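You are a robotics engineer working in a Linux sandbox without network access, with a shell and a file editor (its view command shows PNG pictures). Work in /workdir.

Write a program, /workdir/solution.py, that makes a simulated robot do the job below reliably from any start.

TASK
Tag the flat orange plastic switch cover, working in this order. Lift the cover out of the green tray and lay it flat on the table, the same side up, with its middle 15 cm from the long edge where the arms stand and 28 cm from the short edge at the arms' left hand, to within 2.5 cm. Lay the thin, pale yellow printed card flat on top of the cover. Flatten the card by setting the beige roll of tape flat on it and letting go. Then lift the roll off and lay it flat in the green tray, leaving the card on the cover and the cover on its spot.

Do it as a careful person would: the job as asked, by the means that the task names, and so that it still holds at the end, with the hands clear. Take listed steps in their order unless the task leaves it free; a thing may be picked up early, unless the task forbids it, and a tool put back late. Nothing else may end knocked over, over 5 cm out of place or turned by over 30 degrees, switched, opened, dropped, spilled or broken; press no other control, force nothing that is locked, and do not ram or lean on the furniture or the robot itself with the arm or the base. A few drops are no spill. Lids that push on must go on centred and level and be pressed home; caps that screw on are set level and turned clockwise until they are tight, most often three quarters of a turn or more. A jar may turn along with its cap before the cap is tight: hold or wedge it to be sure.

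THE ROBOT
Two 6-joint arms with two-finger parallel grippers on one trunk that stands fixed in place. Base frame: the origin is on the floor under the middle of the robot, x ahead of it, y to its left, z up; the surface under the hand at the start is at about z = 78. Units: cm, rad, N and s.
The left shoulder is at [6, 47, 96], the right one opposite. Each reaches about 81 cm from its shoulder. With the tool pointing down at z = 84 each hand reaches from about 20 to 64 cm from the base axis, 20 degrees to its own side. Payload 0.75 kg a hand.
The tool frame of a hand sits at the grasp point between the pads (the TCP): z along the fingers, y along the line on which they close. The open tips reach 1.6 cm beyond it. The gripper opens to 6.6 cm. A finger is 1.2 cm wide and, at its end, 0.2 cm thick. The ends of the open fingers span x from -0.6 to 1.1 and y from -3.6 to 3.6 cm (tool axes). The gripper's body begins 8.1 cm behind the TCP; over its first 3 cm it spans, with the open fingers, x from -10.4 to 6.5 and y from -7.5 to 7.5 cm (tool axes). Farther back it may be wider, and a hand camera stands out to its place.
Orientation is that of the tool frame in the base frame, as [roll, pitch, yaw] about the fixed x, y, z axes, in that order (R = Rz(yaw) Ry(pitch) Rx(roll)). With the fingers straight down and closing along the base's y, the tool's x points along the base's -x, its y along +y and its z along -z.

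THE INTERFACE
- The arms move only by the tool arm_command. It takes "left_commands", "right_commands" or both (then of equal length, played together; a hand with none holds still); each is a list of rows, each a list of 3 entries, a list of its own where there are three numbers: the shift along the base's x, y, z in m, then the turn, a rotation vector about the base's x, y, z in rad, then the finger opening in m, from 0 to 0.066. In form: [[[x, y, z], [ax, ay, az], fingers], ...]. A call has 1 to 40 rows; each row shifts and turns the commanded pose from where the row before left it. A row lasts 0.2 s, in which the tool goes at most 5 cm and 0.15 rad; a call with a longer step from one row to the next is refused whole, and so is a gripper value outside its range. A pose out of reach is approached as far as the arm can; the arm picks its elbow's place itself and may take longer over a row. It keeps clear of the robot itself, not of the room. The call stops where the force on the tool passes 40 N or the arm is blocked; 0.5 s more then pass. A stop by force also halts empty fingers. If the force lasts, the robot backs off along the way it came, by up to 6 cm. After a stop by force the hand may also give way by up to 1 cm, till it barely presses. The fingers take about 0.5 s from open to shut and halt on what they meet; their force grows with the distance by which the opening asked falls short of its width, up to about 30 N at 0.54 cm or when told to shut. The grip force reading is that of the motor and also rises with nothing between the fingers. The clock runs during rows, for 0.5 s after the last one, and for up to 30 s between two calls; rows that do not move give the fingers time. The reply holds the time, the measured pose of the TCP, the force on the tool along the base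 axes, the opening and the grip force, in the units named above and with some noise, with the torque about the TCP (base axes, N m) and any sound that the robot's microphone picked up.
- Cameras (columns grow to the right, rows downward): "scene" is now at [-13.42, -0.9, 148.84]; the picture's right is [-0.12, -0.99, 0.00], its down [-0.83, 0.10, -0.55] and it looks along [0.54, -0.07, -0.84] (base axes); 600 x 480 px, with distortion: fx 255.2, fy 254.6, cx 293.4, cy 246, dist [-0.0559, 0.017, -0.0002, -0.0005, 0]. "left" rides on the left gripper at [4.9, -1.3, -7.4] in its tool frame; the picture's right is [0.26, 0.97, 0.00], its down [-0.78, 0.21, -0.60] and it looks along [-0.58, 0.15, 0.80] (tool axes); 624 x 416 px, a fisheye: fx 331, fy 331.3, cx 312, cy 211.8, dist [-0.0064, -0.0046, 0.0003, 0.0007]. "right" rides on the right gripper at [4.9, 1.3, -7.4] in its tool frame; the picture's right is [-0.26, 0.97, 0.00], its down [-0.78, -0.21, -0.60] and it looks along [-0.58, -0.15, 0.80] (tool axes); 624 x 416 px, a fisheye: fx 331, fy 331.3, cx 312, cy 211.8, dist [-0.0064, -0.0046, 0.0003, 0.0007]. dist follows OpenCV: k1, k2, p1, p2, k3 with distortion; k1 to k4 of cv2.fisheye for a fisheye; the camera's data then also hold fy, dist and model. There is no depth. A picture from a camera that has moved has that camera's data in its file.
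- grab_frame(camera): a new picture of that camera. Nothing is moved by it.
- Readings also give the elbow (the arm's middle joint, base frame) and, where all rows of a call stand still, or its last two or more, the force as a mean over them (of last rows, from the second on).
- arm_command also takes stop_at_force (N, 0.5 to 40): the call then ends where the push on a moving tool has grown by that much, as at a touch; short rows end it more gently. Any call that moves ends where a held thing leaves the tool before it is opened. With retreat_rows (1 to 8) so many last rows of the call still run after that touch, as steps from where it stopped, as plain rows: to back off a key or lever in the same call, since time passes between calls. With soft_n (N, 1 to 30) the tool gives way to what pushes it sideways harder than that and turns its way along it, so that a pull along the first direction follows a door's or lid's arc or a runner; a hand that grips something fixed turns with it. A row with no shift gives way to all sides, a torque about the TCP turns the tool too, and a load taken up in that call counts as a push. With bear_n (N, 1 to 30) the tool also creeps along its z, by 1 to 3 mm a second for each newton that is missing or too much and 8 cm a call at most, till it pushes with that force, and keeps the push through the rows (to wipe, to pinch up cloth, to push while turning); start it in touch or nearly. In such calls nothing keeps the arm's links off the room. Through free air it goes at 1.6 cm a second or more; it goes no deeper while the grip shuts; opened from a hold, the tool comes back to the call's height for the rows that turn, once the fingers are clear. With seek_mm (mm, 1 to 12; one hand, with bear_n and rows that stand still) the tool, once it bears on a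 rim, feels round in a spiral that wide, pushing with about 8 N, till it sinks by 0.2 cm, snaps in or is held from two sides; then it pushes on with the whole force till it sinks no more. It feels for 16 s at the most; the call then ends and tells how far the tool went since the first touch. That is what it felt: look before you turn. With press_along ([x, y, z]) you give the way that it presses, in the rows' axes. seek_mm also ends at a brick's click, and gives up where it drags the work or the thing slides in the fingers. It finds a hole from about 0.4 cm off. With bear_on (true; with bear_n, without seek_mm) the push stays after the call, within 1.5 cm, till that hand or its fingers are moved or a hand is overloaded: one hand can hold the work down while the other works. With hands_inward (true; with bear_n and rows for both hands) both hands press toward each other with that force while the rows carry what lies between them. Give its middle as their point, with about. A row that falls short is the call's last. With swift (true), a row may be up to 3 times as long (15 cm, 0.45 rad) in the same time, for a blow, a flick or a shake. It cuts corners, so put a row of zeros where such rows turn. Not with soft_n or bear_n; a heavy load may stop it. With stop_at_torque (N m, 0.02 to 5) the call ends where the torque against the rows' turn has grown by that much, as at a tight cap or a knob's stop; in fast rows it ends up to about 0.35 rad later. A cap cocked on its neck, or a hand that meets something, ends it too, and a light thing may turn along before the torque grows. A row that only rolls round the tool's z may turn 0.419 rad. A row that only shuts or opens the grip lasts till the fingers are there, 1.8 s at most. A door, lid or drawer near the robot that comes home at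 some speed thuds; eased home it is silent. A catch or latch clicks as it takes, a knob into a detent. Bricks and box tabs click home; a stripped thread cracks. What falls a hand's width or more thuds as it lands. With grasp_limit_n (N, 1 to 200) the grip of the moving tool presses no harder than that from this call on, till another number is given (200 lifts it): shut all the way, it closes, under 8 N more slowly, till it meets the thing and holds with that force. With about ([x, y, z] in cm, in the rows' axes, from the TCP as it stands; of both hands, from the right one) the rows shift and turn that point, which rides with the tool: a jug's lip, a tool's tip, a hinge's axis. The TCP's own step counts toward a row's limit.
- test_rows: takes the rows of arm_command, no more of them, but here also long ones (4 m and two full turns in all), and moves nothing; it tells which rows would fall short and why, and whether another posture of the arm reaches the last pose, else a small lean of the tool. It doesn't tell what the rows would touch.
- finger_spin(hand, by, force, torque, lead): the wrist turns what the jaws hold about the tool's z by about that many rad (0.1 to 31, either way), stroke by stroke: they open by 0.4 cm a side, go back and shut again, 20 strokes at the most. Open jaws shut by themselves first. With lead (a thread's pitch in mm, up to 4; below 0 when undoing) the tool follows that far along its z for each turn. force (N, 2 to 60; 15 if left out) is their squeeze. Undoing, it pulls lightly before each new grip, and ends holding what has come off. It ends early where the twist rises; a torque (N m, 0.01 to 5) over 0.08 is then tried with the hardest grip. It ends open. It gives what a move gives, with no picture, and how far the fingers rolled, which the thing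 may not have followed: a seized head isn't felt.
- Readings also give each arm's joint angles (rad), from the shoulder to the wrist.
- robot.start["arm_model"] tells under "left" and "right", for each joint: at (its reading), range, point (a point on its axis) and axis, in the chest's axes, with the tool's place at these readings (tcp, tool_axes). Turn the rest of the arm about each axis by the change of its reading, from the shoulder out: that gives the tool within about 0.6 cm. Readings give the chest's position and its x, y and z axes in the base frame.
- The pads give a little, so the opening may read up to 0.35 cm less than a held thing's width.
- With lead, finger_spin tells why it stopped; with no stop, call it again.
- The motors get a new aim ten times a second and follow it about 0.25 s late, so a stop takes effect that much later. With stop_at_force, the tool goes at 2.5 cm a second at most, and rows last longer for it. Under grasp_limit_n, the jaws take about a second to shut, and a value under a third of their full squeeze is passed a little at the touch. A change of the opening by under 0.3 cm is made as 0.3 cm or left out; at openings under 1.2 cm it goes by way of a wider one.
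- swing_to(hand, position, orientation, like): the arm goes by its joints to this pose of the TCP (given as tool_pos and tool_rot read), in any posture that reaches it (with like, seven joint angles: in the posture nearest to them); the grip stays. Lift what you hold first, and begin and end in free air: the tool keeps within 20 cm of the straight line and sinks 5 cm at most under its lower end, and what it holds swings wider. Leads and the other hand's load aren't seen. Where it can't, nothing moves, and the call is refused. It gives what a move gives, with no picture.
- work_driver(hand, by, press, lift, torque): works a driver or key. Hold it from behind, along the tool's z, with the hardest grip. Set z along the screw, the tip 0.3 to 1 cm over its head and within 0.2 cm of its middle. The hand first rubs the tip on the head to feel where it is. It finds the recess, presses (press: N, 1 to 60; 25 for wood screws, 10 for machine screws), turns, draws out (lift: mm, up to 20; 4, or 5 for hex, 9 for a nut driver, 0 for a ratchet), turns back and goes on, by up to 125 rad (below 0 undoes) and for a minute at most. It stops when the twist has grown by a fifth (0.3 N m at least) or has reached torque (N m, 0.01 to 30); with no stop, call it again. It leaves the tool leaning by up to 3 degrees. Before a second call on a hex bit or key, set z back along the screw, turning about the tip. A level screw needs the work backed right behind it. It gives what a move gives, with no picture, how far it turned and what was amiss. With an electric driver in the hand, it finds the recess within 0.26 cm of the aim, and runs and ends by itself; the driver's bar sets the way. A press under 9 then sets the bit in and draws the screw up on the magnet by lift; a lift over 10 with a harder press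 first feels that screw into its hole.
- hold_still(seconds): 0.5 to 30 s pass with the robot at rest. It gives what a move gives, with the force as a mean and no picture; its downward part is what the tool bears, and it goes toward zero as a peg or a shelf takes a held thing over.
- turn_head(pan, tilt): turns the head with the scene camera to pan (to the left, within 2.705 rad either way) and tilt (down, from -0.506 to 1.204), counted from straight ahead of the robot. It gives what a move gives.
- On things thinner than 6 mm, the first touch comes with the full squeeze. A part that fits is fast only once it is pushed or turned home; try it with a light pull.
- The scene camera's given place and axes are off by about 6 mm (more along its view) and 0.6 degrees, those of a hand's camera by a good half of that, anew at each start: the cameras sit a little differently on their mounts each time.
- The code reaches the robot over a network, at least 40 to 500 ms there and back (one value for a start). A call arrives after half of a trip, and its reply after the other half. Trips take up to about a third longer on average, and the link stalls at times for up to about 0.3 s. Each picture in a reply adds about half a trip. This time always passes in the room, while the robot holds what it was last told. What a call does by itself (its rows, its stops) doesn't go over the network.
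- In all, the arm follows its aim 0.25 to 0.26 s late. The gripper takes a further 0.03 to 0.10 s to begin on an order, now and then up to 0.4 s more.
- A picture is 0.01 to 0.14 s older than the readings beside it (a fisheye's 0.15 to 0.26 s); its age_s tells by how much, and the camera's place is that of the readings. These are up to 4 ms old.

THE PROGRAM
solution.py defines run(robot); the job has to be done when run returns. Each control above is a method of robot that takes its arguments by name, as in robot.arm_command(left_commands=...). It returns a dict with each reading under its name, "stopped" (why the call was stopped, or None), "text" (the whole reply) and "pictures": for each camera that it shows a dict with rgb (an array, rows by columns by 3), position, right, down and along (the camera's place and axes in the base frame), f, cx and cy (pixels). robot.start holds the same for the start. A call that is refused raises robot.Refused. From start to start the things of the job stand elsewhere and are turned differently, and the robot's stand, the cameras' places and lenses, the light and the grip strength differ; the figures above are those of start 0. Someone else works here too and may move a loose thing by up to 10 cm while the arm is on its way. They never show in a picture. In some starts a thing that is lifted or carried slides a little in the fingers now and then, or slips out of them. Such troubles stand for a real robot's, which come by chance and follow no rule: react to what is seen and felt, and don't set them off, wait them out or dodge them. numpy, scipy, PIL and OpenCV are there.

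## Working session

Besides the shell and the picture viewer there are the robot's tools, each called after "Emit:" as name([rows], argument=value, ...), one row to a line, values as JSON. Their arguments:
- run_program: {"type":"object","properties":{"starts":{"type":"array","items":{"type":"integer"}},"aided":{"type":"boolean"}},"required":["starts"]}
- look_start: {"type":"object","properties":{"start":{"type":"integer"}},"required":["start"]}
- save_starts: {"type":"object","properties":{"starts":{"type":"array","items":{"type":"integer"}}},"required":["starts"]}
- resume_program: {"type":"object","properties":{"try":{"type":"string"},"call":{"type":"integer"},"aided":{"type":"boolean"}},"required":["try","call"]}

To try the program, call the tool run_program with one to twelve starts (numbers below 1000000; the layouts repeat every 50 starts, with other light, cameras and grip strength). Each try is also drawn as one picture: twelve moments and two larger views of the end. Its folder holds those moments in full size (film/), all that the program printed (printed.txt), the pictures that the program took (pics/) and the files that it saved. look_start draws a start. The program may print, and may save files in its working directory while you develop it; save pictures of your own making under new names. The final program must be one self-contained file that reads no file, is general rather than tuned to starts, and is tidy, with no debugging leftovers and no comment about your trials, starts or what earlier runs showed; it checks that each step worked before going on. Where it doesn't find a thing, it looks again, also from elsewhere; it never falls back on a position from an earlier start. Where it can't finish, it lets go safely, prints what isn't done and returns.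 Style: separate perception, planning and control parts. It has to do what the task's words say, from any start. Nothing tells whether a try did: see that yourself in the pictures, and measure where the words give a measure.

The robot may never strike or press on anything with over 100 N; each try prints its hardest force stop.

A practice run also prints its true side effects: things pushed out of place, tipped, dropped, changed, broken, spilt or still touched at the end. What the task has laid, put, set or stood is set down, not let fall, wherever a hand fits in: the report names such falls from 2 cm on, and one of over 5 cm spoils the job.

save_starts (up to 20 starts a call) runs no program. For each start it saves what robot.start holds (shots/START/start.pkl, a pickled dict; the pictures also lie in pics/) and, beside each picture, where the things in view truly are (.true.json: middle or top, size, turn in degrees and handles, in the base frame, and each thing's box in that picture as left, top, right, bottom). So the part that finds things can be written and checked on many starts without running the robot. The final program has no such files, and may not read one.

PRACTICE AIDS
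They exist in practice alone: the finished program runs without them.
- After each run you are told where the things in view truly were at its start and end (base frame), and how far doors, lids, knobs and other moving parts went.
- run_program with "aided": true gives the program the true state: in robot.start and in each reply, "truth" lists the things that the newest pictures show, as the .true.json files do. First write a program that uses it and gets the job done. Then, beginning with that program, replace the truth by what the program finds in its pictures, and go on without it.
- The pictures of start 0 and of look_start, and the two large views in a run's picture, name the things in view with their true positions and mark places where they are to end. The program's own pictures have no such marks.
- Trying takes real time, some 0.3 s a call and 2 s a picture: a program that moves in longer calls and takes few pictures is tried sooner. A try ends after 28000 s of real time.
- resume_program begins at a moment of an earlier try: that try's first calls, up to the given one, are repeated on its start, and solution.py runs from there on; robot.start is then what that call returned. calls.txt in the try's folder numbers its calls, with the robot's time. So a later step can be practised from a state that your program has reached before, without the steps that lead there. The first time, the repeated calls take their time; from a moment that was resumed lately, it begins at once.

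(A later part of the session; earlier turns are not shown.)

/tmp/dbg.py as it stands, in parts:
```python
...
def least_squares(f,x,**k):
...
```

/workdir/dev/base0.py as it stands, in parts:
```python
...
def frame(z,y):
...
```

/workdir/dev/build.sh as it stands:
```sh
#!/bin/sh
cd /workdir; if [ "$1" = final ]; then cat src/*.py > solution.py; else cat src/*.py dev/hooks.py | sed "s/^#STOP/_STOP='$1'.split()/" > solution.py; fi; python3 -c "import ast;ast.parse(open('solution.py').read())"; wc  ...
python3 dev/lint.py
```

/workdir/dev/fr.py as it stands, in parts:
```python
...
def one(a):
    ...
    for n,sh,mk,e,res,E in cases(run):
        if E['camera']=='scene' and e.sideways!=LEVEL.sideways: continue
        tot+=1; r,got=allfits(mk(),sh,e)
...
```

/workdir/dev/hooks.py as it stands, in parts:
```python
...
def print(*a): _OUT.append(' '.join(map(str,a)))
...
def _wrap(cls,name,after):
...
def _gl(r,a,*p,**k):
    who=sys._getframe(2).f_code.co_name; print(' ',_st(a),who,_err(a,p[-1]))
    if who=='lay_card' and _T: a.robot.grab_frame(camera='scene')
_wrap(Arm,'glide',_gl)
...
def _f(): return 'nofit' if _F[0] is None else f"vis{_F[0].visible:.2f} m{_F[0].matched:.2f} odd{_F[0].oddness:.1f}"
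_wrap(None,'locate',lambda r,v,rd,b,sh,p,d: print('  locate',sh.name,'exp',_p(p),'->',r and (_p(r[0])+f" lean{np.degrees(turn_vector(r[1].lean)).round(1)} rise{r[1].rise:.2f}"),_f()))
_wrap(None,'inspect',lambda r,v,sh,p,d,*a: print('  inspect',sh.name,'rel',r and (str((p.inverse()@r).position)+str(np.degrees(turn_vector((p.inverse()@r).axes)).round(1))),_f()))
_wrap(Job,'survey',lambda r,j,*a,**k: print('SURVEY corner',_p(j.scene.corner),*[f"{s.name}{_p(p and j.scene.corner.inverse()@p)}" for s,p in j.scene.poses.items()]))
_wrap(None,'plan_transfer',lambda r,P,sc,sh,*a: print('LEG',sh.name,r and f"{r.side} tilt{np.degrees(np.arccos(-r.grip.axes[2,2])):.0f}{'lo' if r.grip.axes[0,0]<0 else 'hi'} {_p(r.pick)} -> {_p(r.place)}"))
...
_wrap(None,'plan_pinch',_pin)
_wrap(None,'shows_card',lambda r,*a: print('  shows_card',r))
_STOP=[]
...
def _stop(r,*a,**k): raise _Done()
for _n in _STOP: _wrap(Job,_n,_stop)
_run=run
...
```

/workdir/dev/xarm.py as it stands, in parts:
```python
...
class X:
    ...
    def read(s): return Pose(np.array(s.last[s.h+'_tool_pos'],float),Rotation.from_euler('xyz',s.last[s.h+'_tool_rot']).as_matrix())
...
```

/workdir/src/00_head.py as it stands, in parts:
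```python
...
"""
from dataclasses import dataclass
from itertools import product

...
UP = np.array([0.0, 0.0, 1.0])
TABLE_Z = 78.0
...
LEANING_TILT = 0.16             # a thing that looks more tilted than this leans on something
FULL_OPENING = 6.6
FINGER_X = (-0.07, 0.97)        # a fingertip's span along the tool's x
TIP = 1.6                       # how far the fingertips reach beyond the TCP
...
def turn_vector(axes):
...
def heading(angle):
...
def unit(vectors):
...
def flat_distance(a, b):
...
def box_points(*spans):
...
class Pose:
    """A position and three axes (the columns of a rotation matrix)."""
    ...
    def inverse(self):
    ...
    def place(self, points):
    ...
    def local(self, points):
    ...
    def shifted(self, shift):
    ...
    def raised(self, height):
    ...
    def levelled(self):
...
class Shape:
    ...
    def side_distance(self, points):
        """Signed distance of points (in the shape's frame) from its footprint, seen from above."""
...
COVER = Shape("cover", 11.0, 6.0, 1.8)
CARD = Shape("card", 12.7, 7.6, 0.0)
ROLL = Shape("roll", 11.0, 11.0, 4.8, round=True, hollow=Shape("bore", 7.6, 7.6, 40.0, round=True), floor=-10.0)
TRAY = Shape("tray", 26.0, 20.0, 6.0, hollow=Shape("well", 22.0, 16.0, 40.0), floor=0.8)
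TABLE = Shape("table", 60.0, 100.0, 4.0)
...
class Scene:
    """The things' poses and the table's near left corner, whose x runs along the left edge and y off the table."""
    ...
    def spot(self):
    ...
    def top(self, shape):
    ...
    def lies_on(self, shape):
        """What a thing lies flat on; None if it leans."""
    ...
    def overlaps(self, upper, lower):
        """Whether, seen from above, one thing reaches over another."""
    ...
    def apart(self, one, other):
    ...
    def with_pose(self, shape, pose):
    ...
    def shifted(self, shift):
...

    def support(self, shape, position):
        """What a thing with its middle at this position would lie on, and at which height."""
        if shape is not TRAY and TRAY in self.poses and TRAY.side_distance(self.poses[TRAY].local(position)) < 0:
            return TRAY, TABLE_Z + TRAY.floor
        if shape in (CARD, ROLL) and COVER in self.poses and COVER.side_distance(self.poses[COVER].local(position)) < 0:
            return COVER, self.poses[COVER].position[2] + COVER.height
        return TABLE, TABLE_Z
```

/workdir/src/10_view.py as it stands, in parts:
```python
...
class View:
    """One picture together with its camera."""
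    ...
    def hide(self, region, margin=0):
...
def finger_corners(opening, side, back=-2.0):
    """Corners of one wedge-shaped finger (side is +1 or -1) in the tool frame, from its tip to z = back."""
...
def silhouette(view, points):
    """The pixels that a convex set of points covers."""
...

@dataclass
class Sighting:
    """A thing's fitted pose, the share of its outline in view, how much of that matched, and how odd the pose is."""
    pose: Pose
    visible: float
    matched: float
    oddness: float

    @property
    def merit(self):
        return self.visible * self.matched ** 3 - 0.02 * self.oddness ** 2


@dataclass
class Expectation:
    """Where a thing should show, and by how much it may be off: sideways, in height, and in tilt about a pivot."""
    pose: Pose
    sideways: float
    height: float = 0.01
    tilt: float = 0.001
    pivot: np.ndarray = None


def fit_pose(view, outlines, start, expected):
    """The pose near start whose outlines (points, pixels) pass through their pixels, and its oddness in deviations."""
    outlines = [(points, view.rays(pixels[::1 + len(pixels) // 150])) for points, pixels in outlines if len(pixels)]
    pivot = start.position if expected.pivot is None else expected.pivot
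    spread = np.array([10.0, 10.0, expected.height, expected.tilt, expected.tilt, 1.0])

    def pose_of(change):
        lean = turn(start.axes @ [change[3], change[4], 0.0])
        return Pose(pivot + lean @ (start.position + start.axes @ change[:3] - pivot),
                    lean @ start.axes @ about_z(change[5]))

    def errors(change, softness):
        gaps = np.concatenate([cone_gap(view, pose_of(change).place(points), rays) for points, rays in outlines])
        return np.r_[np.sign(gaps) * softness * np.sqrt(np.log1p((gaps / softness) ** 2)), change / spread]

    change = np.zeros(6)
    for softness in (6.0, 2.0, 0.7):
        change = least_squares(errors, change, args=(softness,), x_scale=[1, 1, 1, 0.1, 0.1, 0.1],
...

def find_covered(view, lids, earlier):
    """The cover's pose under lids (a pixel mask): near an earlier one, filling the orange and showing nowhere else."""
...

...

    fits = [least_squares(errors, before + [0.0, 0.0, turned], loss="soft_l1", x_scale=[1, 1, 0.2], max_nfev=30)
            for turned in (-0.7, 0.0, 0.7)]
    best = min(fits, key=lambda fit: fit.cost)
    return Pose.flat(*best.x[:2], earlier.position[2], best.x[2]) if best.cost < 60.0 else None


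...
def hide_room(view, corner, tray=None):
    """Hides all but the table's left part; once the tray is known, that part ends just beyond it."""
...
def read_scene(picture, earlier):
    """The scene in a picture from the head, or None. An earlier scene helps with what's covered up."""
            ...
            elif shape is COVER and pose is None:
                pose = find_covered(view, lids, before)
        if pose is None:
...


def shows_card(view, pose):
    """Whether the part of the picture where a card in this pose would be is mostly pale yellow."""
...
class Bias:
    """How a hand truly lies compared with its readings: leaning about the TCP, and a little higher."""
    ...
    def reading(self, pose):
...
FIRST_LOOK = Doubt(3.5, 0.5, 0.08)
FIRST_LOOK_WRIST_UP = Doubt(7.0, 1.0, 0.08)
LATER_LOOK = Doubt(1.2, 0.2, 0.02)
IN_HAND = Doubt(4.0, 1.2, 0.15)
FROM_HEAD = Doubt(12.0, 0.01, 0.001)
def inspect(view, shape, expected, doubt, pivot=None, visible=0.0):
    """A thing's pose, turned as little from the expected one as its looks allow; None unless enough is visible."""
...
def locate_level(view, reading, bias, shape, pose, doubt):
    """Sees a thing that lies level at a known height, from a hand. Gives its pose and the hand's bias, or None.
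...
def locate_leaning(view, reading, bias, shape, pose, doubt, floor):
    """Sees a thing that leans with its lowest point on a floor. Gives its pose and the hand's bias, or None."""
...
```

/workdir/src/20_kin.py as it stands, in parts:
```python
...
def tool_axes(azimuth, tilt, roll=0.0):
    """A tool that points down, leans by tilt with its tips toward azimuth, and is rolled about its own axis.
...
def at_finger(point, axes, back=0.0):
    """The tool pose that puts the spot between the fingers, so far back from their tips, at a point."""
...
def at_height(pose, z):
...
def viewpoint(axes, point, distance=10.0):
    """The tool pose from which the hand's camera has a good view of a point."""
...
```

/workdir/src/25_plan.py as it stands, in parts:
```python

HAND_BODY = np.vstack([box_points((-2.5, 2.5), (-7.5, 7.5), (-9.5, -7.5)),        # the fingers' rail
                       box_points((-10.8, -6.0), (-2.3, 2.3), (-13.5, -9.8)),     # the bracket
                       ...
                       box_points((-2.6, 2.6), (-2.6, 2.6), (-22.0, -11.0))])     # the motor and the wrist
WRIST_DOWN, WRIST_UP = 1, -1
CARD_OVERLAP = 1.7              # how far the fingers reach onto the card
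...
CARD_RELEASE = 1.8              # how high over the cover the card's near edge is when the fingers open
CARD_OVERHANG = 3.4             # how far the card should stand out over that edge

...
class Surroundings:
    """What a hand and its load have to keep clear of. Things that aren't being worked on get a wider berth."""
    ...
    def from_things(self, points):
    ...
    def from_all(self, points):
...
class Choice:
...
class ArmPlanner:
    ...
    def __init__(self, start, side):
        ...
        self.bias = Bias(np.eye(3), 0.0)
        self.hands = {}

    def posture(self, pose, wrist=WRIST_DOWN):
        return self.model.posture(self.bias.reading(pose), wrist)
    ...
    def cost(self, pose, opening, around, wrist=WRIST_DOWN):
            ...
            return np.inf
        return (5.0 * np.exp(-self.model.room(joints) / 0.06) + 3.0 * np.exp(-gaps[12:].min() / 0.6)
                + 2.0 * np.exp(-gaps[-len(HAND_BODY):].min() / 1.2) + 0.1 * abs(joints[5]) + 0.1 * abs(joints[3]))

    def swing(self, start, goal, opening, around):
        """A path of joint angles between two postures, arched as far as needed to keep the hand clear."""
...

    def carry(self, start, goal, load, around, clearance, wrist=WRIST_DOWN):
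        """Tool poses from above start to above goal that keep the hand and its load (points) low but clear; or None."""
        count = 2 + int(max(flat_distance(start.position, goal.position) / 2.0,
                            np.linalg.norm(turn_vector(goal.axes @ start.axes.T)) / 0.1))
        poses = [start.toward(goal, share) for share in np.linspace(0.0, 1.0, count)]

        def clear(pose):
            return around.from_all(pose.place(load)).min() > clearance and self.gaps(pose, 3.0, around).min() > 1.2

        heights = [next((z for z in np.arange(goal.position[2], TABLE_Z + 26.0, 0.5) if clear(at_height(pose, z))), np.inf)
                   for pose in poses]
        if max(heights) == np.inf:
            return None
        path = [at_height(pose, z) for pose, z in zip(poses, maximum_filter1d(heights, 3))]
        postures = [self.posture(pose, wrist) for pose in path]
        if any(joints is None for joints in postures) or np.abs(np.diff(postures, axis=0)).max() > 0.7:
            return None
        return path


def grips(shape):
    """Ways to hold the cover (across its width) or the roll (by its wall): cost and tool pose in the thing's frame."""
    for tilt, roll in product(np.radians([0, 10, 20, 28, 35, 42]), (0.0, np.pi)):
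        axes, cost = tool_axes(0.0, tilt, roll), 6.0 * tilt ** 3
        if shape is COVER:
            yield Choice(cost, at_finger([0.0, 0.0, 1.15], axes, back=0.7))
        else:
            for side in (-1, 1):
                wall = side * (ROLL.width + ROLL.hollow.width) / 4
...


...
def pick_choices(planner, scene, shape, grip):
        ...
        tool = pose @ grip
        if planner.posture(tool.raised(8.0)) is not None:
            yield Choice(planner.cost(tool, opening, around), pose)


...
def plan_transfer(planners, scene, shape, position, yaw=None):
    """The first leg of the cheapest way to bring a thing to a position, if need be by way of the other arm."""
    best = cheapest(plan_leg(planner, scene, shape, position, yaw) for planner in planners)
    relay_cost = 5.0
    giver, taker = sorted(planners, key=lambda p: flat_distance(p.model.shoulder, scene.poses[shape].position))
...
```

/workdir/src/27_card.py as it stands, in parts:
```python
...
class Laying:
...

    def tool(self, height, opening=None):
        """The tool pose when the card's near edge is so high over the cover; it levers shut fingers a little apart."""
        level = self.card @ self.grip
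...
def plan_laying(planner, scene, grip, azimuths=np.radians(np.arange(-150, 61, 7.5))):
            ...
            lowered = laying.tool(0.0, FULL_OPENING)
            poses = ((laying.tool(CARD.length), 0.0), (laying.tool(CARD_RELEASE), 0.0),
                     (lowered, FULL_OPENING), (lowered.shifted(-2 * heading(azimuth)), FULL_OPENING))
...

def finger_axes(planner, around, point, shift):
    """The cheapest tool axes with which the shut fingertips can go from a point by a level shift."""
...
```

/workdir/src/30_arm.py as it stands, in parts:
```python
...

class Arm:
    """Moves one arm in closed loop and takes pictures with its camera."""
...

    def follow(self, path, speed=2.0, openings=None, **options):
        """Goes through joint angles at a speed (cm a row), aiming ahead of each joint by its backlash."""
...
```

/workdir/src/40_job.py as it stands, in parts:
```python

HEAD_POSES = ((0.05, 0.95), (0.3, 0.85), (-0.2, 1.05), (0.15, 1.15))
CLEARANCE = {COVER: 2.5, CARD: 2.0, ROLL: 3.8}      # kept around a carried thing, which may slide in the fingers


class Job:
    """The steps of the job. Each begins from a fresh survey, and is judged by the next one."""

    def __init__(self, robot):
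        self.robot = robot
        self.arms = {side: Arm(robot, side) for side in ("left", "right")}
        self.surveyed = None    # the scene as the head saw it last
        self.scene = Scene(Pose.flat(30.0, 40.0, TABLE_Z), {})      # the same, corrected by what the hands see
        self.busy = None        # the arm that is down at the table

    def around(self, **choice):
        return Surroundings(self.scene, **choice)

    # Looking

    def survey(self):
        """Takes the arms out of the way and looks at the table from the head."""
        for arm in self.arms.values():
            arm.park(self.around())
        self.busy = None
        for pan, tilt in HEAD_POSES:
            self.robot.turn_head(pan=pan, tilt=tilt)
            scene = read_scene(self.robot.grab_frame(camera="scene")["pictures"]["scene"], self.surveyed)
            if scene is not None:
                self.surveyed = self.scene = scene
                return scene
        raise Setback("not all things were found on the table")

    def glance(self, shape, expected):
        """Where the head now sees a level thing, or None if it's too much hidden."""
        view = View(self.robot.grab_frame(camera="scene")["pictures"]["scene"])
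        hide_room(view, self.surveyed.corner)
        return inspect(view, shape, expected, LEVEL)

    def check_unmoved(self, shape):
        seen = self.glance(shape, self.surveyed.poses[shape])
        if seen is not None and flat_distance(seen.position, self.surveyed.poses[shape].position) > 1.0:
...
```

View /tmp/m.png

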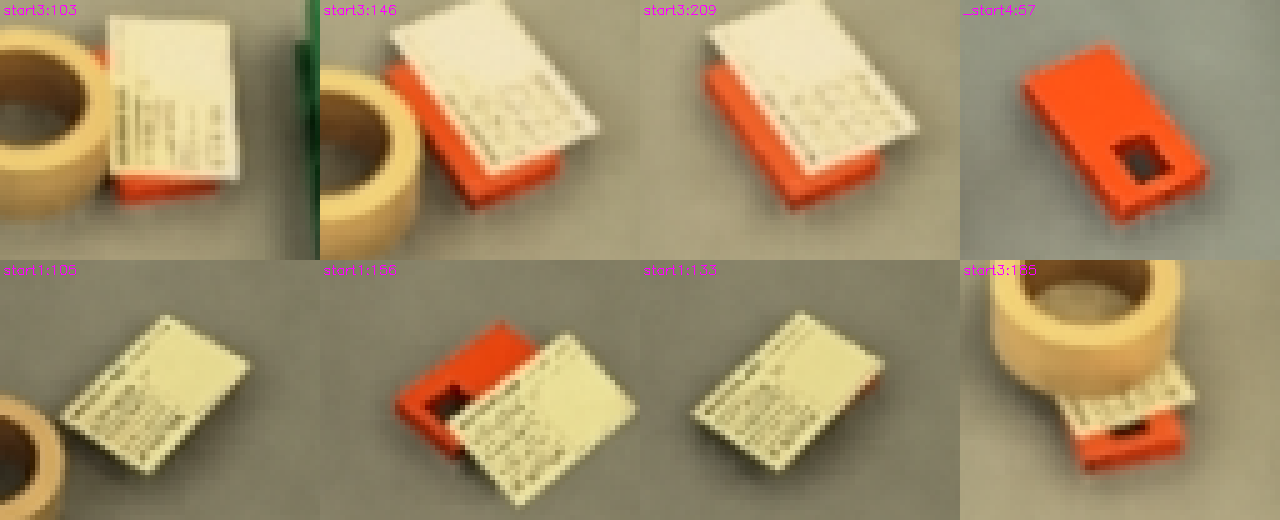

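```bash
cd /workdir; python3 - <<'E'
s=open('src/10_view.py').read()
s=s.replace("def find_covered(view, lids, earlier):","def find_covered(view, lids, earlier, card):")
s=s.replace('''    fits = [least_squares(errors, before + [0.0, 0.0, turned], loss="soft_l1", x_scale=[1, 1, 0.2], max_nfev=30)
            for turned in (-0.7, 0.0, 0.7)]
''','''    fits = [least_squares(errors, start, loss="soft_l1", x_scale=[1, 1, 0.2], max_nfev=30)
            for start in (before, [*card.position[:2], earlier.yaw - 0.5], [*card.position[:2], earlier.yaw + 0.5])]
''')
s=s.replace("find_covered(view, lids, before)","find_covered(view, lids, before, seen[CARD])")
s=s.replace("best.cost < 60.0","best.cost < 100.0")
open('src/10_view.py','w').write(s)

s=open('src/00_head.py').read()
a=s.index("    def support(self")
s=s[:a]+'''    def support(self, shape, position):
        """What a thing with its middle at this position would lie on, and at which height."""
        def beside(other):
            return other.side_distance(self.poses[other].local(position)) if other in self.poses else np.inf

        if shape is not TRAY and beside(TRAY) < 0.0:
            return TRAY, TABLE_Z + TRAY.floor
        if shape in (CARD, ROLL) and beside(COVER) < shape.width / 2 - 2.0:
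            return COVER, self.poses[COVER].position[2] + COVER.height
        return TABLE, TABLE_Z


'''
open('src/00_head.py','w').write(s)

s=open('src/25_plan.py').read()
s=s.replace("""        self.hands = {}

""","""        self.shunned = []       # tool axes with which a step has just failed
        self.hands = {}

""")
s=s.replace("""        return (5.0 * np.exp(-self.model.room(joints) / 0.06) + 3.0 * np.exp(-gaps[12:].min() / 0.6)
                + 2.0 * np.exp(-gaps[-len(HAND_BODY):].min() / 1.2) + 0.1 * abs(joints[5]) + 0.1 * abs(joints[3]))
""","""        return (5.0 * np.exp(-self.model.room(joints) / 0.06) + 3.0 * np.exp(-gaps[12:].min() / 0.6)
                + 2.0 * np.exp(-gaps[-len(HAND_BODY):].min() / 1.2) + 0.1 * abs(joints[5]) + 0.1 * abs(joints[3])
                + sum(1.0 for axes in self.shunned if np.trace(axes.T @ pose.axes) > 1.0 + 2.0 * np.cos(0.25)))
""")
a=s.index("    def carry("); b=s.index("def grips(")
s=s[:a]+'''    def carry(self, start, goal, load, around, clearance, wrist=WRIST_DOWN):
        """Tool poses from above start to above goal that keep the hand and its load (points) low but clear; or None."""
        count = 2 + int(max(flat_distance(start.position, goal.position) / 2.0,
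                            np.linalg.norm(turn_vector(goal.axes @ start.axes.T)) / 0.1))
        poses = [start.toward(goal, share) for share in np.linspace(0.0, 1.0, count)]
        levels = np.arange(goal.position[2], TABLE_Z + 26.0, 0.5)

        def clear(pose, gap):
            return around.from_all(pose.place(load)).min() > gap and self.gaps(pose, 3.0, around).min() > 0.5 * gap

        for gap in (clearance, 0.5 * clearance):
            heights = [next((z for z in levels if clear(at_height(pose, z), gap)), levels[-1]) for pose in poses]
            path = [at_height(pose, z) for pose, z in zip(poses, maximum_filter1d(heights, 3))]
            postures = [self.posture(pose, wrist) for pose in path]
            if all(joints is not None for joints in postures) and np.abs(np.diff(postures, axis=0)).max() < 0.7:
                return path
        return None

    def descent(self, pose, load, around):
        """How far the hand can sink until it or its load (points) is about to touch something."""
        for depth in np.arange(0.0, 30.0, 0.5):
            lower = pose.raised(-depth - 0.5)
            if around.from_all(lower.place(load)).min() < 0.8 or self.gaps(lower, 3.0, around).min() < 0.2:
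                return depth
        return 0.0


'''+s[b:]
s=s.replace("""        if planner.posture(tool.raised(8.0)) is not None:
""","""        waypoints = (tool.raised(8.0), viewpoint(tool.axes, scene.top(shape)))
        if all(planner.posture(waypoint) is not None for waypoint in waypoints):
""")
s=s.replace("relay_cost = 5.0","relay_cost = 7.0")
s=s.replace("""    best = cheapest(plan_leg(planner, scene, shape, position, yaw) for planner in planners)
""","""    best = cheapest(plan_leg(planner, scene, shape, position, yaw) for planner in planners)
""")
open('src/25_plan.py','w').write(s)

s=open('src/27_card.py').read()
a=s.index("def finger_axes")
s=s[:a]+'''@dataclass
class Stroke:
    """One arm's shut fingertips, with these tool axes, start at a point (from the card's middle) and go by a shift."""
    side: str
    axes: np.ndarray
    point: np.ndarray
    shift: np.ndarray


def finger_choices(planner, point):
    """Tool axes with which to work at a point with the shut fingertips, after a look at it."""
    toward = point - planner.model.shoulder
    for aside, tilt, roll in product((0.0, -0.5, 0.5), np.radians([10, 22, 34, 46]), np.radians([0, -45, -90, 45, 90])):
        axes = tool_axes(np.arctan2(toward[1], toward[0]) + aside, tilt, roll)
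        if planner.posture(viewpoint(axes, point)) is not None:
            yield Choice(4.0 * tilt ** 3 + 0.5 * abs(aside), then=axes)


def plan_slide(planners, scene, point, shift):
    """The cheapest way to press on the card at a point (from its middle) and slide it by a shift."""
    around = Surroundings(scene, without=[CARD], close=[COVER])
    start = scene.poses[CARD].position + point
    choices = []
    for planner in planners:
        for hand in finger_choices(planner, start):
            tool = at_finger(start + 0.8 * UP, hand.then)
            cost = max(planner.cost(tool.shifted(share * shift), 0.0, around) for share in (0.0, 0.5, 1.0))
            choices.append(Choice(0.5 * (hand.cost + cost), then=Stroke(planner.side, hand.then, point, shift)))
    return cheapest(choices)


def nudge(planner, scene, axes):
    """The stroke with given tool axes that pushes the card by its edge toward the cover's middle, and its cost."""
    card = scene.poses[CARD]
    missing = (scene.poses[COVER].position - card.position) * [1.0, 1.0, 0.0]
    forward = unit(missing)
    around = Surroundings(scene, without=[CARD], close=[COVER])
    tool = at_finger([*card.position[:2], TABLE_Z + 0.9], axes)
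    finger = tool.place(np.vstack([finger_corners(0.0, side, back=0.6) for side in (-1, 1)]))
    back = next(b for b in np.arange(0.0, 12.0, 0.1)
                if CARD.side_distance(card.levelled().local(finger - b * forward)).min() > 0.0) + RUN_UP
    costs = [planner.cost(tool.shifted((run - back) * forward), 0.0, around)
             for run in np.arange(0.0, RUN_UP + min(np.linalg.norm(missing), 4.0), 0.25)]
    free = int(np.argmax(np.r_[costs, np.inf] == np.inf))
    if 0.25 * free < RUN_UP + 0.6:
        return Choice(np.inf)
    cost = costs[0] + 0.25 * (len(costs) - free) + 2.0 * abs(axes[:, 1] @ forward) - 2.0 * axes[:, 2] @ forward
    return Choice(cost, then=Stroke(planner.side, axes, tool.place([np.mean(FINGER_X), 0.0, TIP]) - back * forward
                                    - card.position, 0.25 * (free - 1) * forward))


def plan_nudge(planners, scene):
    choices = []
    for planner in planners:
        for hand in finger_choices(planner, scene.poses[CARD].position):
            stroke = nudge(planner, scene, hand.then)
            choices.append(Choice(hand.cost + stroke.cost, then=stroke.then))
    return cheapest(choices)


def plan_drag(planners, scene):
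    """The next straight stroke that slides the card toward a place at the left edge where the left hand can take it."""
    card = scene.poses[CARD]
    start = scene.corner.local(card.position)
    around = Surroundings(scene, without=[CARD])
    present_gap = around.from_things(card.place(CARD.skeleton)).min()
    inward = scene.corner.axes @ [-1.0, -1.5, 0.0]      # pressing here keeps the fingers over the table

    def passable(a, b):
        shifts = (np.linspace(a, b, 12) - start) @ scene.corner.axes.T
        points = (card.place(CARD.skeleton) + shifts[:, None]).reshape(-1, 3)
        return around.from_things(points).min() > min(0.5, present_gap - 0.1)

    best = Choice(np.inf)
    for x in sorted({start[0], *np.arange(10.0, 40.0, 4.0)}, key=lambda x: abs(x - start[0])):
        goal = np.array([x, overhang_goal(scene), start[2]])
        detours = [start + [dx, dy, 0.0] for dy in (0.0, 5.0, -5.0) for dx in (x - start[0] + np.array([0, 6, -6]))]
        via = next((v for v in [goal] + detours if passable(start, v) and passable(v, goal)), None)
        if via is None or flat_distance(start, via) < 0.4:
            continue
        cost = 0.15 * (flat_distance(start, via) + flat_distance(via, goal)) + (0.0 if via is goal else 3.0)
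        if cost + 7.0 > best.cost:
            continue
        later = scene.with_pose(CARD, card.shifted(scene.corner.axes @ (goal - start)))
        cost += plan_pinch(planners[0], later, np.radians([-90, -75, -60, -45, -30])).cost
        if cost < best.cost:
            stroke = plan_slide(planners, scene, inward, scene.corner.axes @ (via - start))
            best = cheapest([best, Choice(cost + stroke.cost, then=stroke.then)])
    return best


def plan_clearing(planners, scene):
    """A free place for the roll, away from the card, from its way to the left edge and from the cover's spot."""
    others = Surroundings(scene, without=[ROLL])

    def room(position):
        gap = others.from_things(position + ROLL.skeleton + 0.3 * UP).min()
        return min(gap + 6.0, flat_distance(position, scene.spot) - 5.0, flat_distance(position, scene.poses[ROLL].position))

    places = [scene.corner.place([x, y, 0.0]) for x, y in product((7.0, 28.0, 34.0), np.arange(-7.0, -50.0, -7.0))]
    return next((position for position in sorted(places, key=room, reverse=True)[:8]
                 if room(position) > 7.0 and plan_transfer(planners, scene, ROLL, position) is not None), None)


'''
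s=s.replace('''    def tool(self, height, opening=None):
        """The tool pose when the card's near edge is so high over the cover; it levers shut fingers a little apart."""''','''    def viewpoint(self):
        """The tool pose from which the hand's camera sees the whole cover below the held card."""
        axes = self.tool().axes
        return Pose(self.card.position - axes @ [-0.5, 6.5, 10.5], axes)

    def tool(self, height=CARD.length, opening=None):
        """The tool pose when the card's near edge is so high over the cover; it levers shut fingers a little apart."""''')
s=s.replace("""            poses = ((laying.tool(CARD.length), 0.0), (laying.tool(CARD_RELEASE), 0.0),""","""            poses = ((laying.viewpoint(), 0.0), (laying.tool(), 0.0), (laying.tool(CARD_RELEASE), 0.0),""")
open('src/27_card.py','w').write(s)
s=open('src/25_plan.py').read()
s=s.replace("CARD_OVERHANG = 3.4 ","RUN_UP = 1.2                    # how far from the card's edge a nudge begins\nCARD_OVERHANG = 3.4 ")
open('src/25_plan.py','w').write(s)

open('src/40_job.py','w').write('''HEAD_POSES = ((0.05, 0.95), (0.3, 0.85), (-0.2, 1.05), (0.15, 1.15))
CLEARANCE = {COVER: 2.5, CARD: 2.0, ROLL: 3.8}      # kept around a carried thing, which may slide in the fingers
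SOFT_GRIP, FULL_GRIP = 2.0, 200.0                   # limits of the grip's force, in N


@dataclass
class Load:
    """A held thing and its pose in the tool frame."""
    shape: Shape
    pose: Pose

    @property
    def points(self):
        return self.pose.place(self.shape.skeleton)


class Handler:
    """Looks at the things and handles them. Each action begins from a fresh survey and is judged by the next one."""

    def __init__(self, robot):
        self.robot = robot
        self.arms = {side: Arm(robot, side) for side in ("left", "right")}
        self.planners = [arm.planner for arm in self.arms.values()]
        self.surveyed = None    # the scene as the head saw it last
        self.scene = Scene(Pose.flat(30.0, 40.0, TABLE_Z), {})      # the same, corrected by what the hands see
        self.arm = None         # the arm that is down at the table
        self.load = None
        self.dropped = set()    # things that were last let go in another way than by setting them down

    def around(self, **choice):
        return Surroundings(self.scene, **choice)

    # Looking

    def park(self, but=None):
        for arm in self.arms.values():
            if arm is not but:
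                arm.park(self.around())
        self.arm = but

    def survey(self):
        """Takes the arms out of the way and looks at the table from the head."""
        self.park()
        for pan, tilt in HEAD_POSES:
            self.robot.turn_head(pan=pan, tilt=tilt)
            scene = read_scene(self.robot.grab_frame(camera="scene")["pictures"]["scene"], self.surveyed)
            if scene is not None:
                self.surveyed = self.scene = scene
                return scene
        raise Setback("not all things were found on the table")

    def glance(self):
        """A picture from the head, with the working hand marked as hidden."""
        view = View(self.robot.grab_frame(camera="scene")["pictures"]["scene"])
        hide_room(view, self.surveyed.corner)
        tool = self.arm.pose.shifted(self.surveyed.corner.position - self.scene.corner.position)
        for part in (*HAND_PARTS, *(finger_corners(self.arm.width, side, back=-6.0) for side in (-1, 1))):
            view.hide(silhouette(view, tool.place(part)))
        return view

    def check_unmoved(self, view, *shapes):
        for shape in shapes:
            pose = self.surveyed.poses[shape]
            seen = inspect(view, shape, pose, FROM_HEAD, visible=0.5) if pose.tilt < LEANING_TILT else None
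            if seen is not None and flat_distance(seen.position, pose.position) > 1.2:
                raise Setback(f"the {shape.name} has been moved")

    def look(self, shape, doubt):
        """Sees a thing from the hand. A small shift is the cameras' disagreement and moves the whole scene with it."""
        arm, before = self.arm, self.scene.poses[shape]
        sight = arm.view(self.load and 1.05 * self.load.points), arm.reading, arm.planner.bias, shape
        found = locate_level(*sight, before, doubt) if before.tilt < LEANING_TILT else None
        if found is None:
            floor = min(self.scene.support(shape, before.position)[1], TABLE_Z + TRAY.floor)
            found = locate_leaning(*sight, before, doubt, floor)
        if found is None:
            raise Setback(f"the {arm.side} hand doesn't see the {shape.name} where it was")
        pose, arm.planner.bias = found
        shift = (pose.position - before.position) * [1.0, 1.0, 0.0]
        self.scene = self.scene.shifted(shift if pose.tilt < 0.01 else 0.0).with_pose(shape, pose)

    def approach(self, side, pose, shape, wrist=WRIST_DOWN):
        """Brings an open hand to a pose and has a first look at a thing from there."""
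        arm = self.arms[side]
        self.park(but=arm)
        arm.grip(FULL_OPENING)
        arm.planner.shunned.append(pose.axes)
        arm.swing_to(pose, self.around(), wrist)
        self.look(shape, FIRST_LOOK if wrist == WRIST_DOWN else FIRST_LOOK_WRIST_UP)
        self.check_unmoved(self.glance(), shape)
        return arm

    # The cover and the roll

    def holds(self):
        shape = self.load.shape
        thickness = {COVER: COVER.width, ROLL: (ROLL.width - ROLL.hollow.width) / 2, CARD: 0.0}[shape]
        return self.arm.opening == 0.0 and thickness - 0.7 < self.arm.width < min(thickness + 1.5, FULL_OPENING - 0.15)

    def check_hold(self):
        if not self.holds():
            raise Setback(f"the {self.load.shape.name} isn't in the {self.arm.side} hand")

    def pick(self, shape, grip):
        """Takes the thing that the hand has just looked at."""
        arm = self.arm

        def grasp(back=0.0):
            tool = self.scene.poses[shape] @ grip
            return tool.shifted(-back * tool.axes[:, 2])

        above = (shape.height - grip.place([0.0, 0.0, TIP])[2] + 1.0) / -grip.axes[2, 2]
        arm.glide(grasp(above + 3.0), openings=[grip_opening(shape)])
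        for _ in range(4):
            arm.settle(grasp(above), across=0.1)
            self.look(shape, LATER_LOOK)
            if abs(grasp().local(arm.pose.position)[1]) < (0.13 if shape is COVER else 0.4):
                break
        arm.glide(grasp(), speed=1.0)
        if np.linalg.norm(arm.pose.position - grasp().position) > 0.35:
            arm.glide(grasp(), speed=1.0)
        if arm.pose.position[2] - grasp().position[2] > 0.7:
            raise Setback(f"the fingers didn't get down around the {shape.name}")
        arm.grip(0.0)
        held = arm.pose.inverse() @ self.scene.poses[shape]
        self.load = Load(shape, held.shifted([0.0, (grip.inverse().position - held.position)[1], 0.0]))
        self.check_hold()
        self.dropped.add(shape)

    def carry(self, goal):
        """Carries the load in stages to above a tool pose (a function), looking whether it has slid in the fingers."""
        arm, load = self.arm, self.load
        for _ in range(14):
            around = self.around(without=[load.shape], close=[COVER, CARD])
            path = arm.planner.carry(arm.pose, goal(), load.points, around, CLEARANCE[load.shape])
            if path is None:
                break
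            stage = path[:1] if path[0].position[2] - arm.pose.position[2] > 1.1 else path[:7]
            arm.glide(*stage)
            self.check_hold()
            seen = inspect(arm.view(), load.shape, arm.reading @ load.pose, IN_HAND, arm.reading.place([0.0, 0.0, TIP]))
            load.pose = load.pose if seen is None else arm.reading.inverse() @ seen
            if len(stage) == len(path):
                return
        raise Setback(f"no way was found to carry the {load.shape.name}")

    def put(self, leg):
        """Carries the load to a leg's end, corrects its place by what the head sees, and sets it down."""
        arm, load, shape = self.arm, self.load, self.load.shape
        target = self.surveyed.corner.local(leg.place.position)

        def goal():
            around = self.around(without=[shape], close=[COVER, CARD])
            return landing(arm.planner, around, shape, load.pose, leg, self.scene.corner.place(target))

        self.carry(goal)
        view, believed = self.glance(), arm.pose @ load.pose
        seen = inspect(view, shape, believed.shifted(self.surveyed.corner.position - self.scene.corner.position), FROM_HEAD)
        if seen is not None and flat_distance(seen.position, believed.position) < 4.0:
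            self.scene = self.surveyed.shifted((believed.position - seen.position) * [1.0, 1.0, 0.0])
        arm.settle(goal().raised(1.2), tolerance=0.5, across=0.5)
        arm.touch_down()
        self.check_hold()
        self.scene = self.scene.with_pose(shape, Pose(self.scene.corner.place(target), leg.place.axes))
        arm.grip(grip_opening(shape))
        self.load = None
        self.dropped.discard(shape)
        arm.glide(arm.pose.shifted(-7.0 * arm.pose.axes[:, 2]), speed=1.2)

    def bring(self, shape, position, yaw=None):
        """Brings a thing to a position, or to where the other arm can take it on."""
        for _ in range(2):      # a thing that turns out to lean needs another plan
            leg = plan_transfer(self.planners, self.scene, shape, position, yaw)
            if leg is None:
                raise Blocked(f"no way was found to move the {shape.name}")
            self.scene = self.scene.with_pose(shape, leg.pick)
            self.approach(leg.side, viewpoint(leg.pick.axes @ leg.grip.axes, self.scene.top(shape)), shape)
            if abs(self.scene.poses[shape].tilt - leg.pick.tilt) < 0.1:
                break
        self.pick(shape, leg.grip)
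        self.put(leg)

    def clear_roll(self):
        position = plan_clearing(self.planners, self.scene)
        if position is None:
            raise Setback("no free place was found for the roll")
        self.bring(ROLL, position)

    # The card

    def approach_card(self, choice):
        """Has a first look at the card for a planned stroke."""
        if choice.cost == np.inf:
            raise Blocked("no way was found to get at the card")
        stroke = choice.then
        return self.approach(stroke.side, viewpoint(stroke.axes, self.scene.poses[CARD].position), CARD)

    def stroke_start(self, stroke):
        return at_finger(self.scene.poses[CARD].position + stroke.point, stroke.axes)

    def slide_card(self, choice):
        """Presses on the card and slides it, together with the cover if it lies on that."""
        arm, stroke = self.approach_card(choice), choice.then
        arm.glide(self.stroke_start(stroke).raised(3.5), openings=[0.0])
        arm.settle(self.stroke_start(stroke).raised(1.0), tolerance=0.5, across=0.5)
        arm.touch_down()
        self.look(CARD, LATER_LOOK)
        arm.rub(stroke.shift)
        arm.rise(5.0)

    def nudge_card(self):
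        """Pushes the card by its edge toward the middle of the cover."""
        choice = plan_nudge(self.planners, self.scene)
        arm = self.approach_card(choice)
        stroke = nudge(arm.planner, self.scene, choice.then.axes).then
        if stroke is None:
            raise Setback("there's no room to push the card")
        arm.glide(self.stroke_start(stroke).raised(4.5), openings=[0.0])
        arm.settle(self.stroke_start(stroke))
        if self.scene.poses[CARD].tilt > 0.01:
            arm.touch_down()
            arm.rub(stroke.shift)
        else:
            arm.settle(self.stroke_start(stroke).shifted(stroke.shift), tolerance=0.4, across=0.4, speed=0.4)
        arm.glide(arm.pose.shifted(-1.5 * unit(stroke.shift)).raised(0.5), speed=0.8)
        arm.glide(arm.pose.shifted(-6.0 * arm.pose.axes[:, 2]))

    def take_card(self, pinch):
        """Takes the overhanging card by its faces."""
        azimuth = azimuth_of(pinch.opened)
        forward = heading(azimuth)
        arm = self.approach("left", pinch.opened.shifted(-5.0 * forward).raised(5.0), CARD, WRIST_UP)

        def replanned():
            choice = cheapest(pinch_choices(arm.planner, self.scene, [azimuth], [pinch.dip]))
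            if choice.then is None or self.scene.poses[CARD].tilt > 0.01:
                raise Setback("no way was found to take the card")
            return choice.then

        arm.settle(replanned().opened.shifted(-3.0 * forward), tolerance=0.4, across=0.4)
        self.look(CARD, LATER_LOOK)
        pinch = replanned()
        arm.settle(pinch.opened, tolerance=0.3, speed=1.0)
        held = pinch.grip.inverse().shifted(arm.pose.local(pinch.opened.position) * [1.0, 0.0, 1.0])
        arm.glide(arm.pose.shifted(pinch.shut.position - pinch.opened.position), openings=[1.4])
        arm.grip(0.0)
        if not shows_card(arm.view(), arm.reading @ held):
            raise Setback("the card isn't in the left hand")
        self.load = Load(CARD, held)

    def lay_card(self):
        """Carries the card over the cover, rests its far end there, and lowers its near end in a grip that gives."""
        arm, grip = self.arm, self.load.pose.inverse()
        pinch_bias, arm.planner.bias = arm.planner.bias, Bias(np.eye(3), 0.0)
        self.scene = self.surveyed
        laying = plan_laying(arm.planner, self.scene, grip).then
        path = laying and arm.planner.carry(arm.pose, laying.viewpoint(), self.load.points, self.around(without=[CARD]),
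                                            CLEARANCE[CARD], WRIST_UP)
        if path is None:
            raise Setback("no way was found to carry the card to the cover")
        arm.glide(*path)
        self.look(COVER, FIRST_LOOK_WRIST_UP)
        laying = plan_laying(arm.planner, self.scene, grip, [laying.azimuth]).then or laying.moved_to(self.scene.top(COVER))
        arm.glide(laying.tool().raised(2.5))
        arm.settle(laying.tool().raised(0.3), speed=1.0)
        arm.limit_grip(SOFT_GRIP)
        arm.glide(*map(laying.tool, np.linspace(6.0, CARD_RELEASE, 6)), speed=0.5)
        self.load = None
        arm.glide(laying.tool(0.0, FULL_OPENING), openings=[FULL_OPENING], speed=0.4)
        arm.limit_grip(FULL_GRIP)
        arm.glide(arm.pose.shifted(-3.0 * heading(laying.azimuth)), speed=0.8)
        self.scene = self.scene.with_pose(CARD, laying.card)
        arm.glide(arm.pose.shifted(-2.0 * heading(laying.azimuth)).raised(6.0))

    def move_card(self):
        """Takes the card and lays it on the cover if it stands out far enough; else slides it toward the edge."""
        pinch, drag = plan_pinch(self.planners[0], self.scene), plan_drag(self.planners, self.scene)
        if pinch.cost < drag.cost + 1.0:
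            self.take_card(pinch.then)
            self.lay_card()
        else:
            self.slide_card(drag)

    def let_go(self):
        """After a setback: sets down whatever is still held, opens the hand and takes it up."""
        arm = self.arm
        if arm is None:
            return
        if self.load is not None and self.holds():
            shape = self.load.shape
            if shape is CARD:
                arm.limit_grip(SOFT_GRIP)
            points = np.array([[0.0, 0.0, TIP]]) if shape is CARD else self.load.points
            arm.glide(arm.pose.raised(-arm.planner.descent(arm.pose, points, self.around(without=[shape]))), speed=1.0)
            if shape is not CARD:
                arm.touch_down()
        self.load = None
        if arm.opening == 0.0:
            arm.grip(min(FULL_OPENING, arm.width + 2.5))
        arm.limit_grip(FULL_GRIP)
        arm.glide(arm.pose.shifted(-4.0 * arm.pose.axes[:, 2]), speed=1.0)
        arm.rise(5.0)


class Job:
    """Decides from each survey what has to be done next."""

    def __init__(self, robot):
        self.handler = Handler(robot)
        self.flattened = False
        self.left_to_do = "everything"

    def next_action(self, scene):
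        """What isn't done yet, and the action that serves it; None when all is done."""
        handler = self.handler
        off_spot = scene.spot - scene.poses[COVER].position * [1.0, 1.0, 0.0] - TABLE_Z * UP
        laid = scene.overlaps(CARD, COVER)
        weighted = scene.overlaps(ROLL, CARD) or scene.overlaps(ROLL, COVER)
        flat = scene.lies_on(CARD) is COVER and scene.apart(CARD, COVER) < (2.2 if self.flattened or weighted else 1.5)
        if flat and scene.lies_on(ROLL) is COVER and scene.apart(ROLL, CARD) < 2.2 and ROLL not in handler.dropped:
            self.flattened = True
        elif not laid:
            self.flattened = False

        if weighted and not flat:
            return "taking the roll out of the way", handler.clear_roll
        if not laid and (np.linalg.norm(off_spot) > 1.3 or COVER in handler.dropped):
            return "laying the cover on its spot", lambda: handler.bring(COVER, scene.spot, scene.poses[CARD].yaw + 0.8)
        if not laid:
            return "laying the card on the cover", handler.move_card
        if not flat:
            return "getting the card flat on the cover", handler.nudge_card
        if np.linalg.norm(off_spot) > 1.8 and not weighted:
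            point = (scene.top(COVER) - scene.poses[CARD].position) / 2
            return "getting the cover back on its spot", lambda: handler.slide_card(
                plan_slide(handler.planners, scene, point, off_spot))
        if not self.flattened:
            middle = (scene.top(COVER) + scene.poses[CARD].position) / 2
            return "flattening the card with the roll", lambda: handler.bring(ROLL, middle)
        well = scene.poses[TRAY].place([0.0, 0.0, TRAY.floor])
        if flat_distance(scene.poses[ROLL].position, well) > 2.8 or ROLL in handler.dropped or not scene.lies_on(ROLL):
            return "laying the roll in the tray", lambda: handler.bring(ROLL, well)
        return None

    def advance(self):
        """Surveys the table and carries out one action. Tells whether the job is done."""
        step = self.next_action(self.handler.survey())
        if step is None:
            return True
        self.left_to_do, action = step
        try:
            action()
        except Blocked:
            if self.handler.scene.lies_on(ROLL) is not TABLE:
                raise
            self.handler.clear_roll()
        for planner in self.handler.planners:
            planner.shunned.clear()
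        return False


def run(robot):
    job = Job(robot)
    failures = 0
    for _ in range(30):
        try:
            if job.advance():
                print("Done.")
                return
            failures = 0
        except (Setback, robot.Refused) as trouble:
            print(f"Setback: {trouble}")
            failures += 1
            with suppress(Setback, robot.Refused):
                job.handler.let_go()
            if failures == 6:
                break
    with suppress(Setback, robot.Refused):
        job.handler.park()
    print(f"Not done: {job.left_to_do}, and what follows it.")
''')
s=open('src/40_job.py').read()
s=s.replace("pinch_bias, arm.planner.bias = arm.planner.bias, Bias(np.eye(3), 0.0)","arm.planner.bias = Bias(np.eye(3), 0.0)")
s=s.replace("""        laying = plan_laying(arm.planner, self.scene, grip, [laying.azimuth]).then or laying.moved_to(self.scene.top(COVER))
""","""        laying = plan_laying(arm.planner, self.scene, grip, laying.azimuth + np.radians([0, -7, 7])).then
        if laying is None:
            raise Setback("no way was found to lay the card")
""")
open('src/40_job.py','w').write(s)
s=open('src/30_arm.py').read()
s=s.replace('''class Arm:''','''class Blocked(Setback):
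    """No way to do a step was found."""


class Arm:''')
s=s.replace('''    def follow(self''','''    def limit_grip(self, force):
        self.send(self.rest(2), grasp_limit_n=force)

    def follow(self''')
s=s.rstrip('\n')+'\n\n\n'
open('src/30_arm.py','w').write(s)
s=open('src/00_head.py').read()
s=s.replace("from dataclasses import dataclass\n","from contextlib import suppress\nfrom dataclasses import dataclass\n")
open('src/00_head.py','w').write(s)
s=open('src/25_plan.py').read()
a=s.index("HAND_BODY = "); b=s.index("WRIST_DOWN, WRIST_UP")
s=s[:a]+'''HAND_PARTS = (box_points((-2.5, 2.5), (-7.5, 7.5), (-9.5, -7.5)),       # the fingers' rail
              box_points((-10.8, -6.0), (-2.3, 2.3), (-13.5, -9.8)),    # the bracket
              box_points((3.5, 6.5), (-2.6, 2.6), (-9.5, -7.0)),        # the camera
              box_points((-2.6, 2.6), (-2.6, 2.6), (-22.0, -11.0)))     # the motor and the wrist
HAND_BODY = np.vstack(HAND_PARTS)
'''+s[b:]
open('src/25_plan.py','w').write(s)
h=open('dev/hooks.py').read()
h=h.replace("_wrap(None,'locate',lambda r,v,rd,b,sh,p,d:","for _n in ('locate_level','locate_leaning'): _wrap(None,_n,lambda r,v,rd,b,sh,p,d,*a:")
h=h.replace("_wrap(None,'inspect',lambda r,v,sh,p,d,*a: print(","_wrap(None,'inspect',lambda r,v,sh,p,d,*a,**k: sys._getframe(2).f_code.co_name.startswith('locate') or print(")
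h=h.replace("_wrap(Job,'survey'","_wrap(Handler,'survey'").replace("_wrap(Job,_n,_stop)","_wrap(Handler,_n,_stop)")
h=h.replace("_wrap(None,'shows_card'","_wrap(Job,'next_action',lambda r,*a: print('STEP',r and r[0]))\n_wrap(None,'plan_nudge',lambda r,*a: print('STEP nudge',round(r.cost,1),r.then and (r.then.side,r.then.point,r.then.shift,r.then.axes[:,2],r.then.axes[:,1])))\n_wrap(None,'shows_card'")
h=h.replace("    if who=='lay_card' and _T:","    if who in ('lay_card','nudge_card') and _T and _STOP:")
open('dev/hooks.py','w').write(h)
E
sed -i 's/LEVEL.sideways/FROM_HEAD.sideways/g' dev/fr.py; dev/build.sh nudge_card; grep -n "SURVEY" -B1 runs/012_start4/dbg.txt | grep pic | cut -c1-20
```

```text
1903 solution.py
1-   pic 4 scene cov
37-   pic 33 scene c
52-   pic 49 scene c
```

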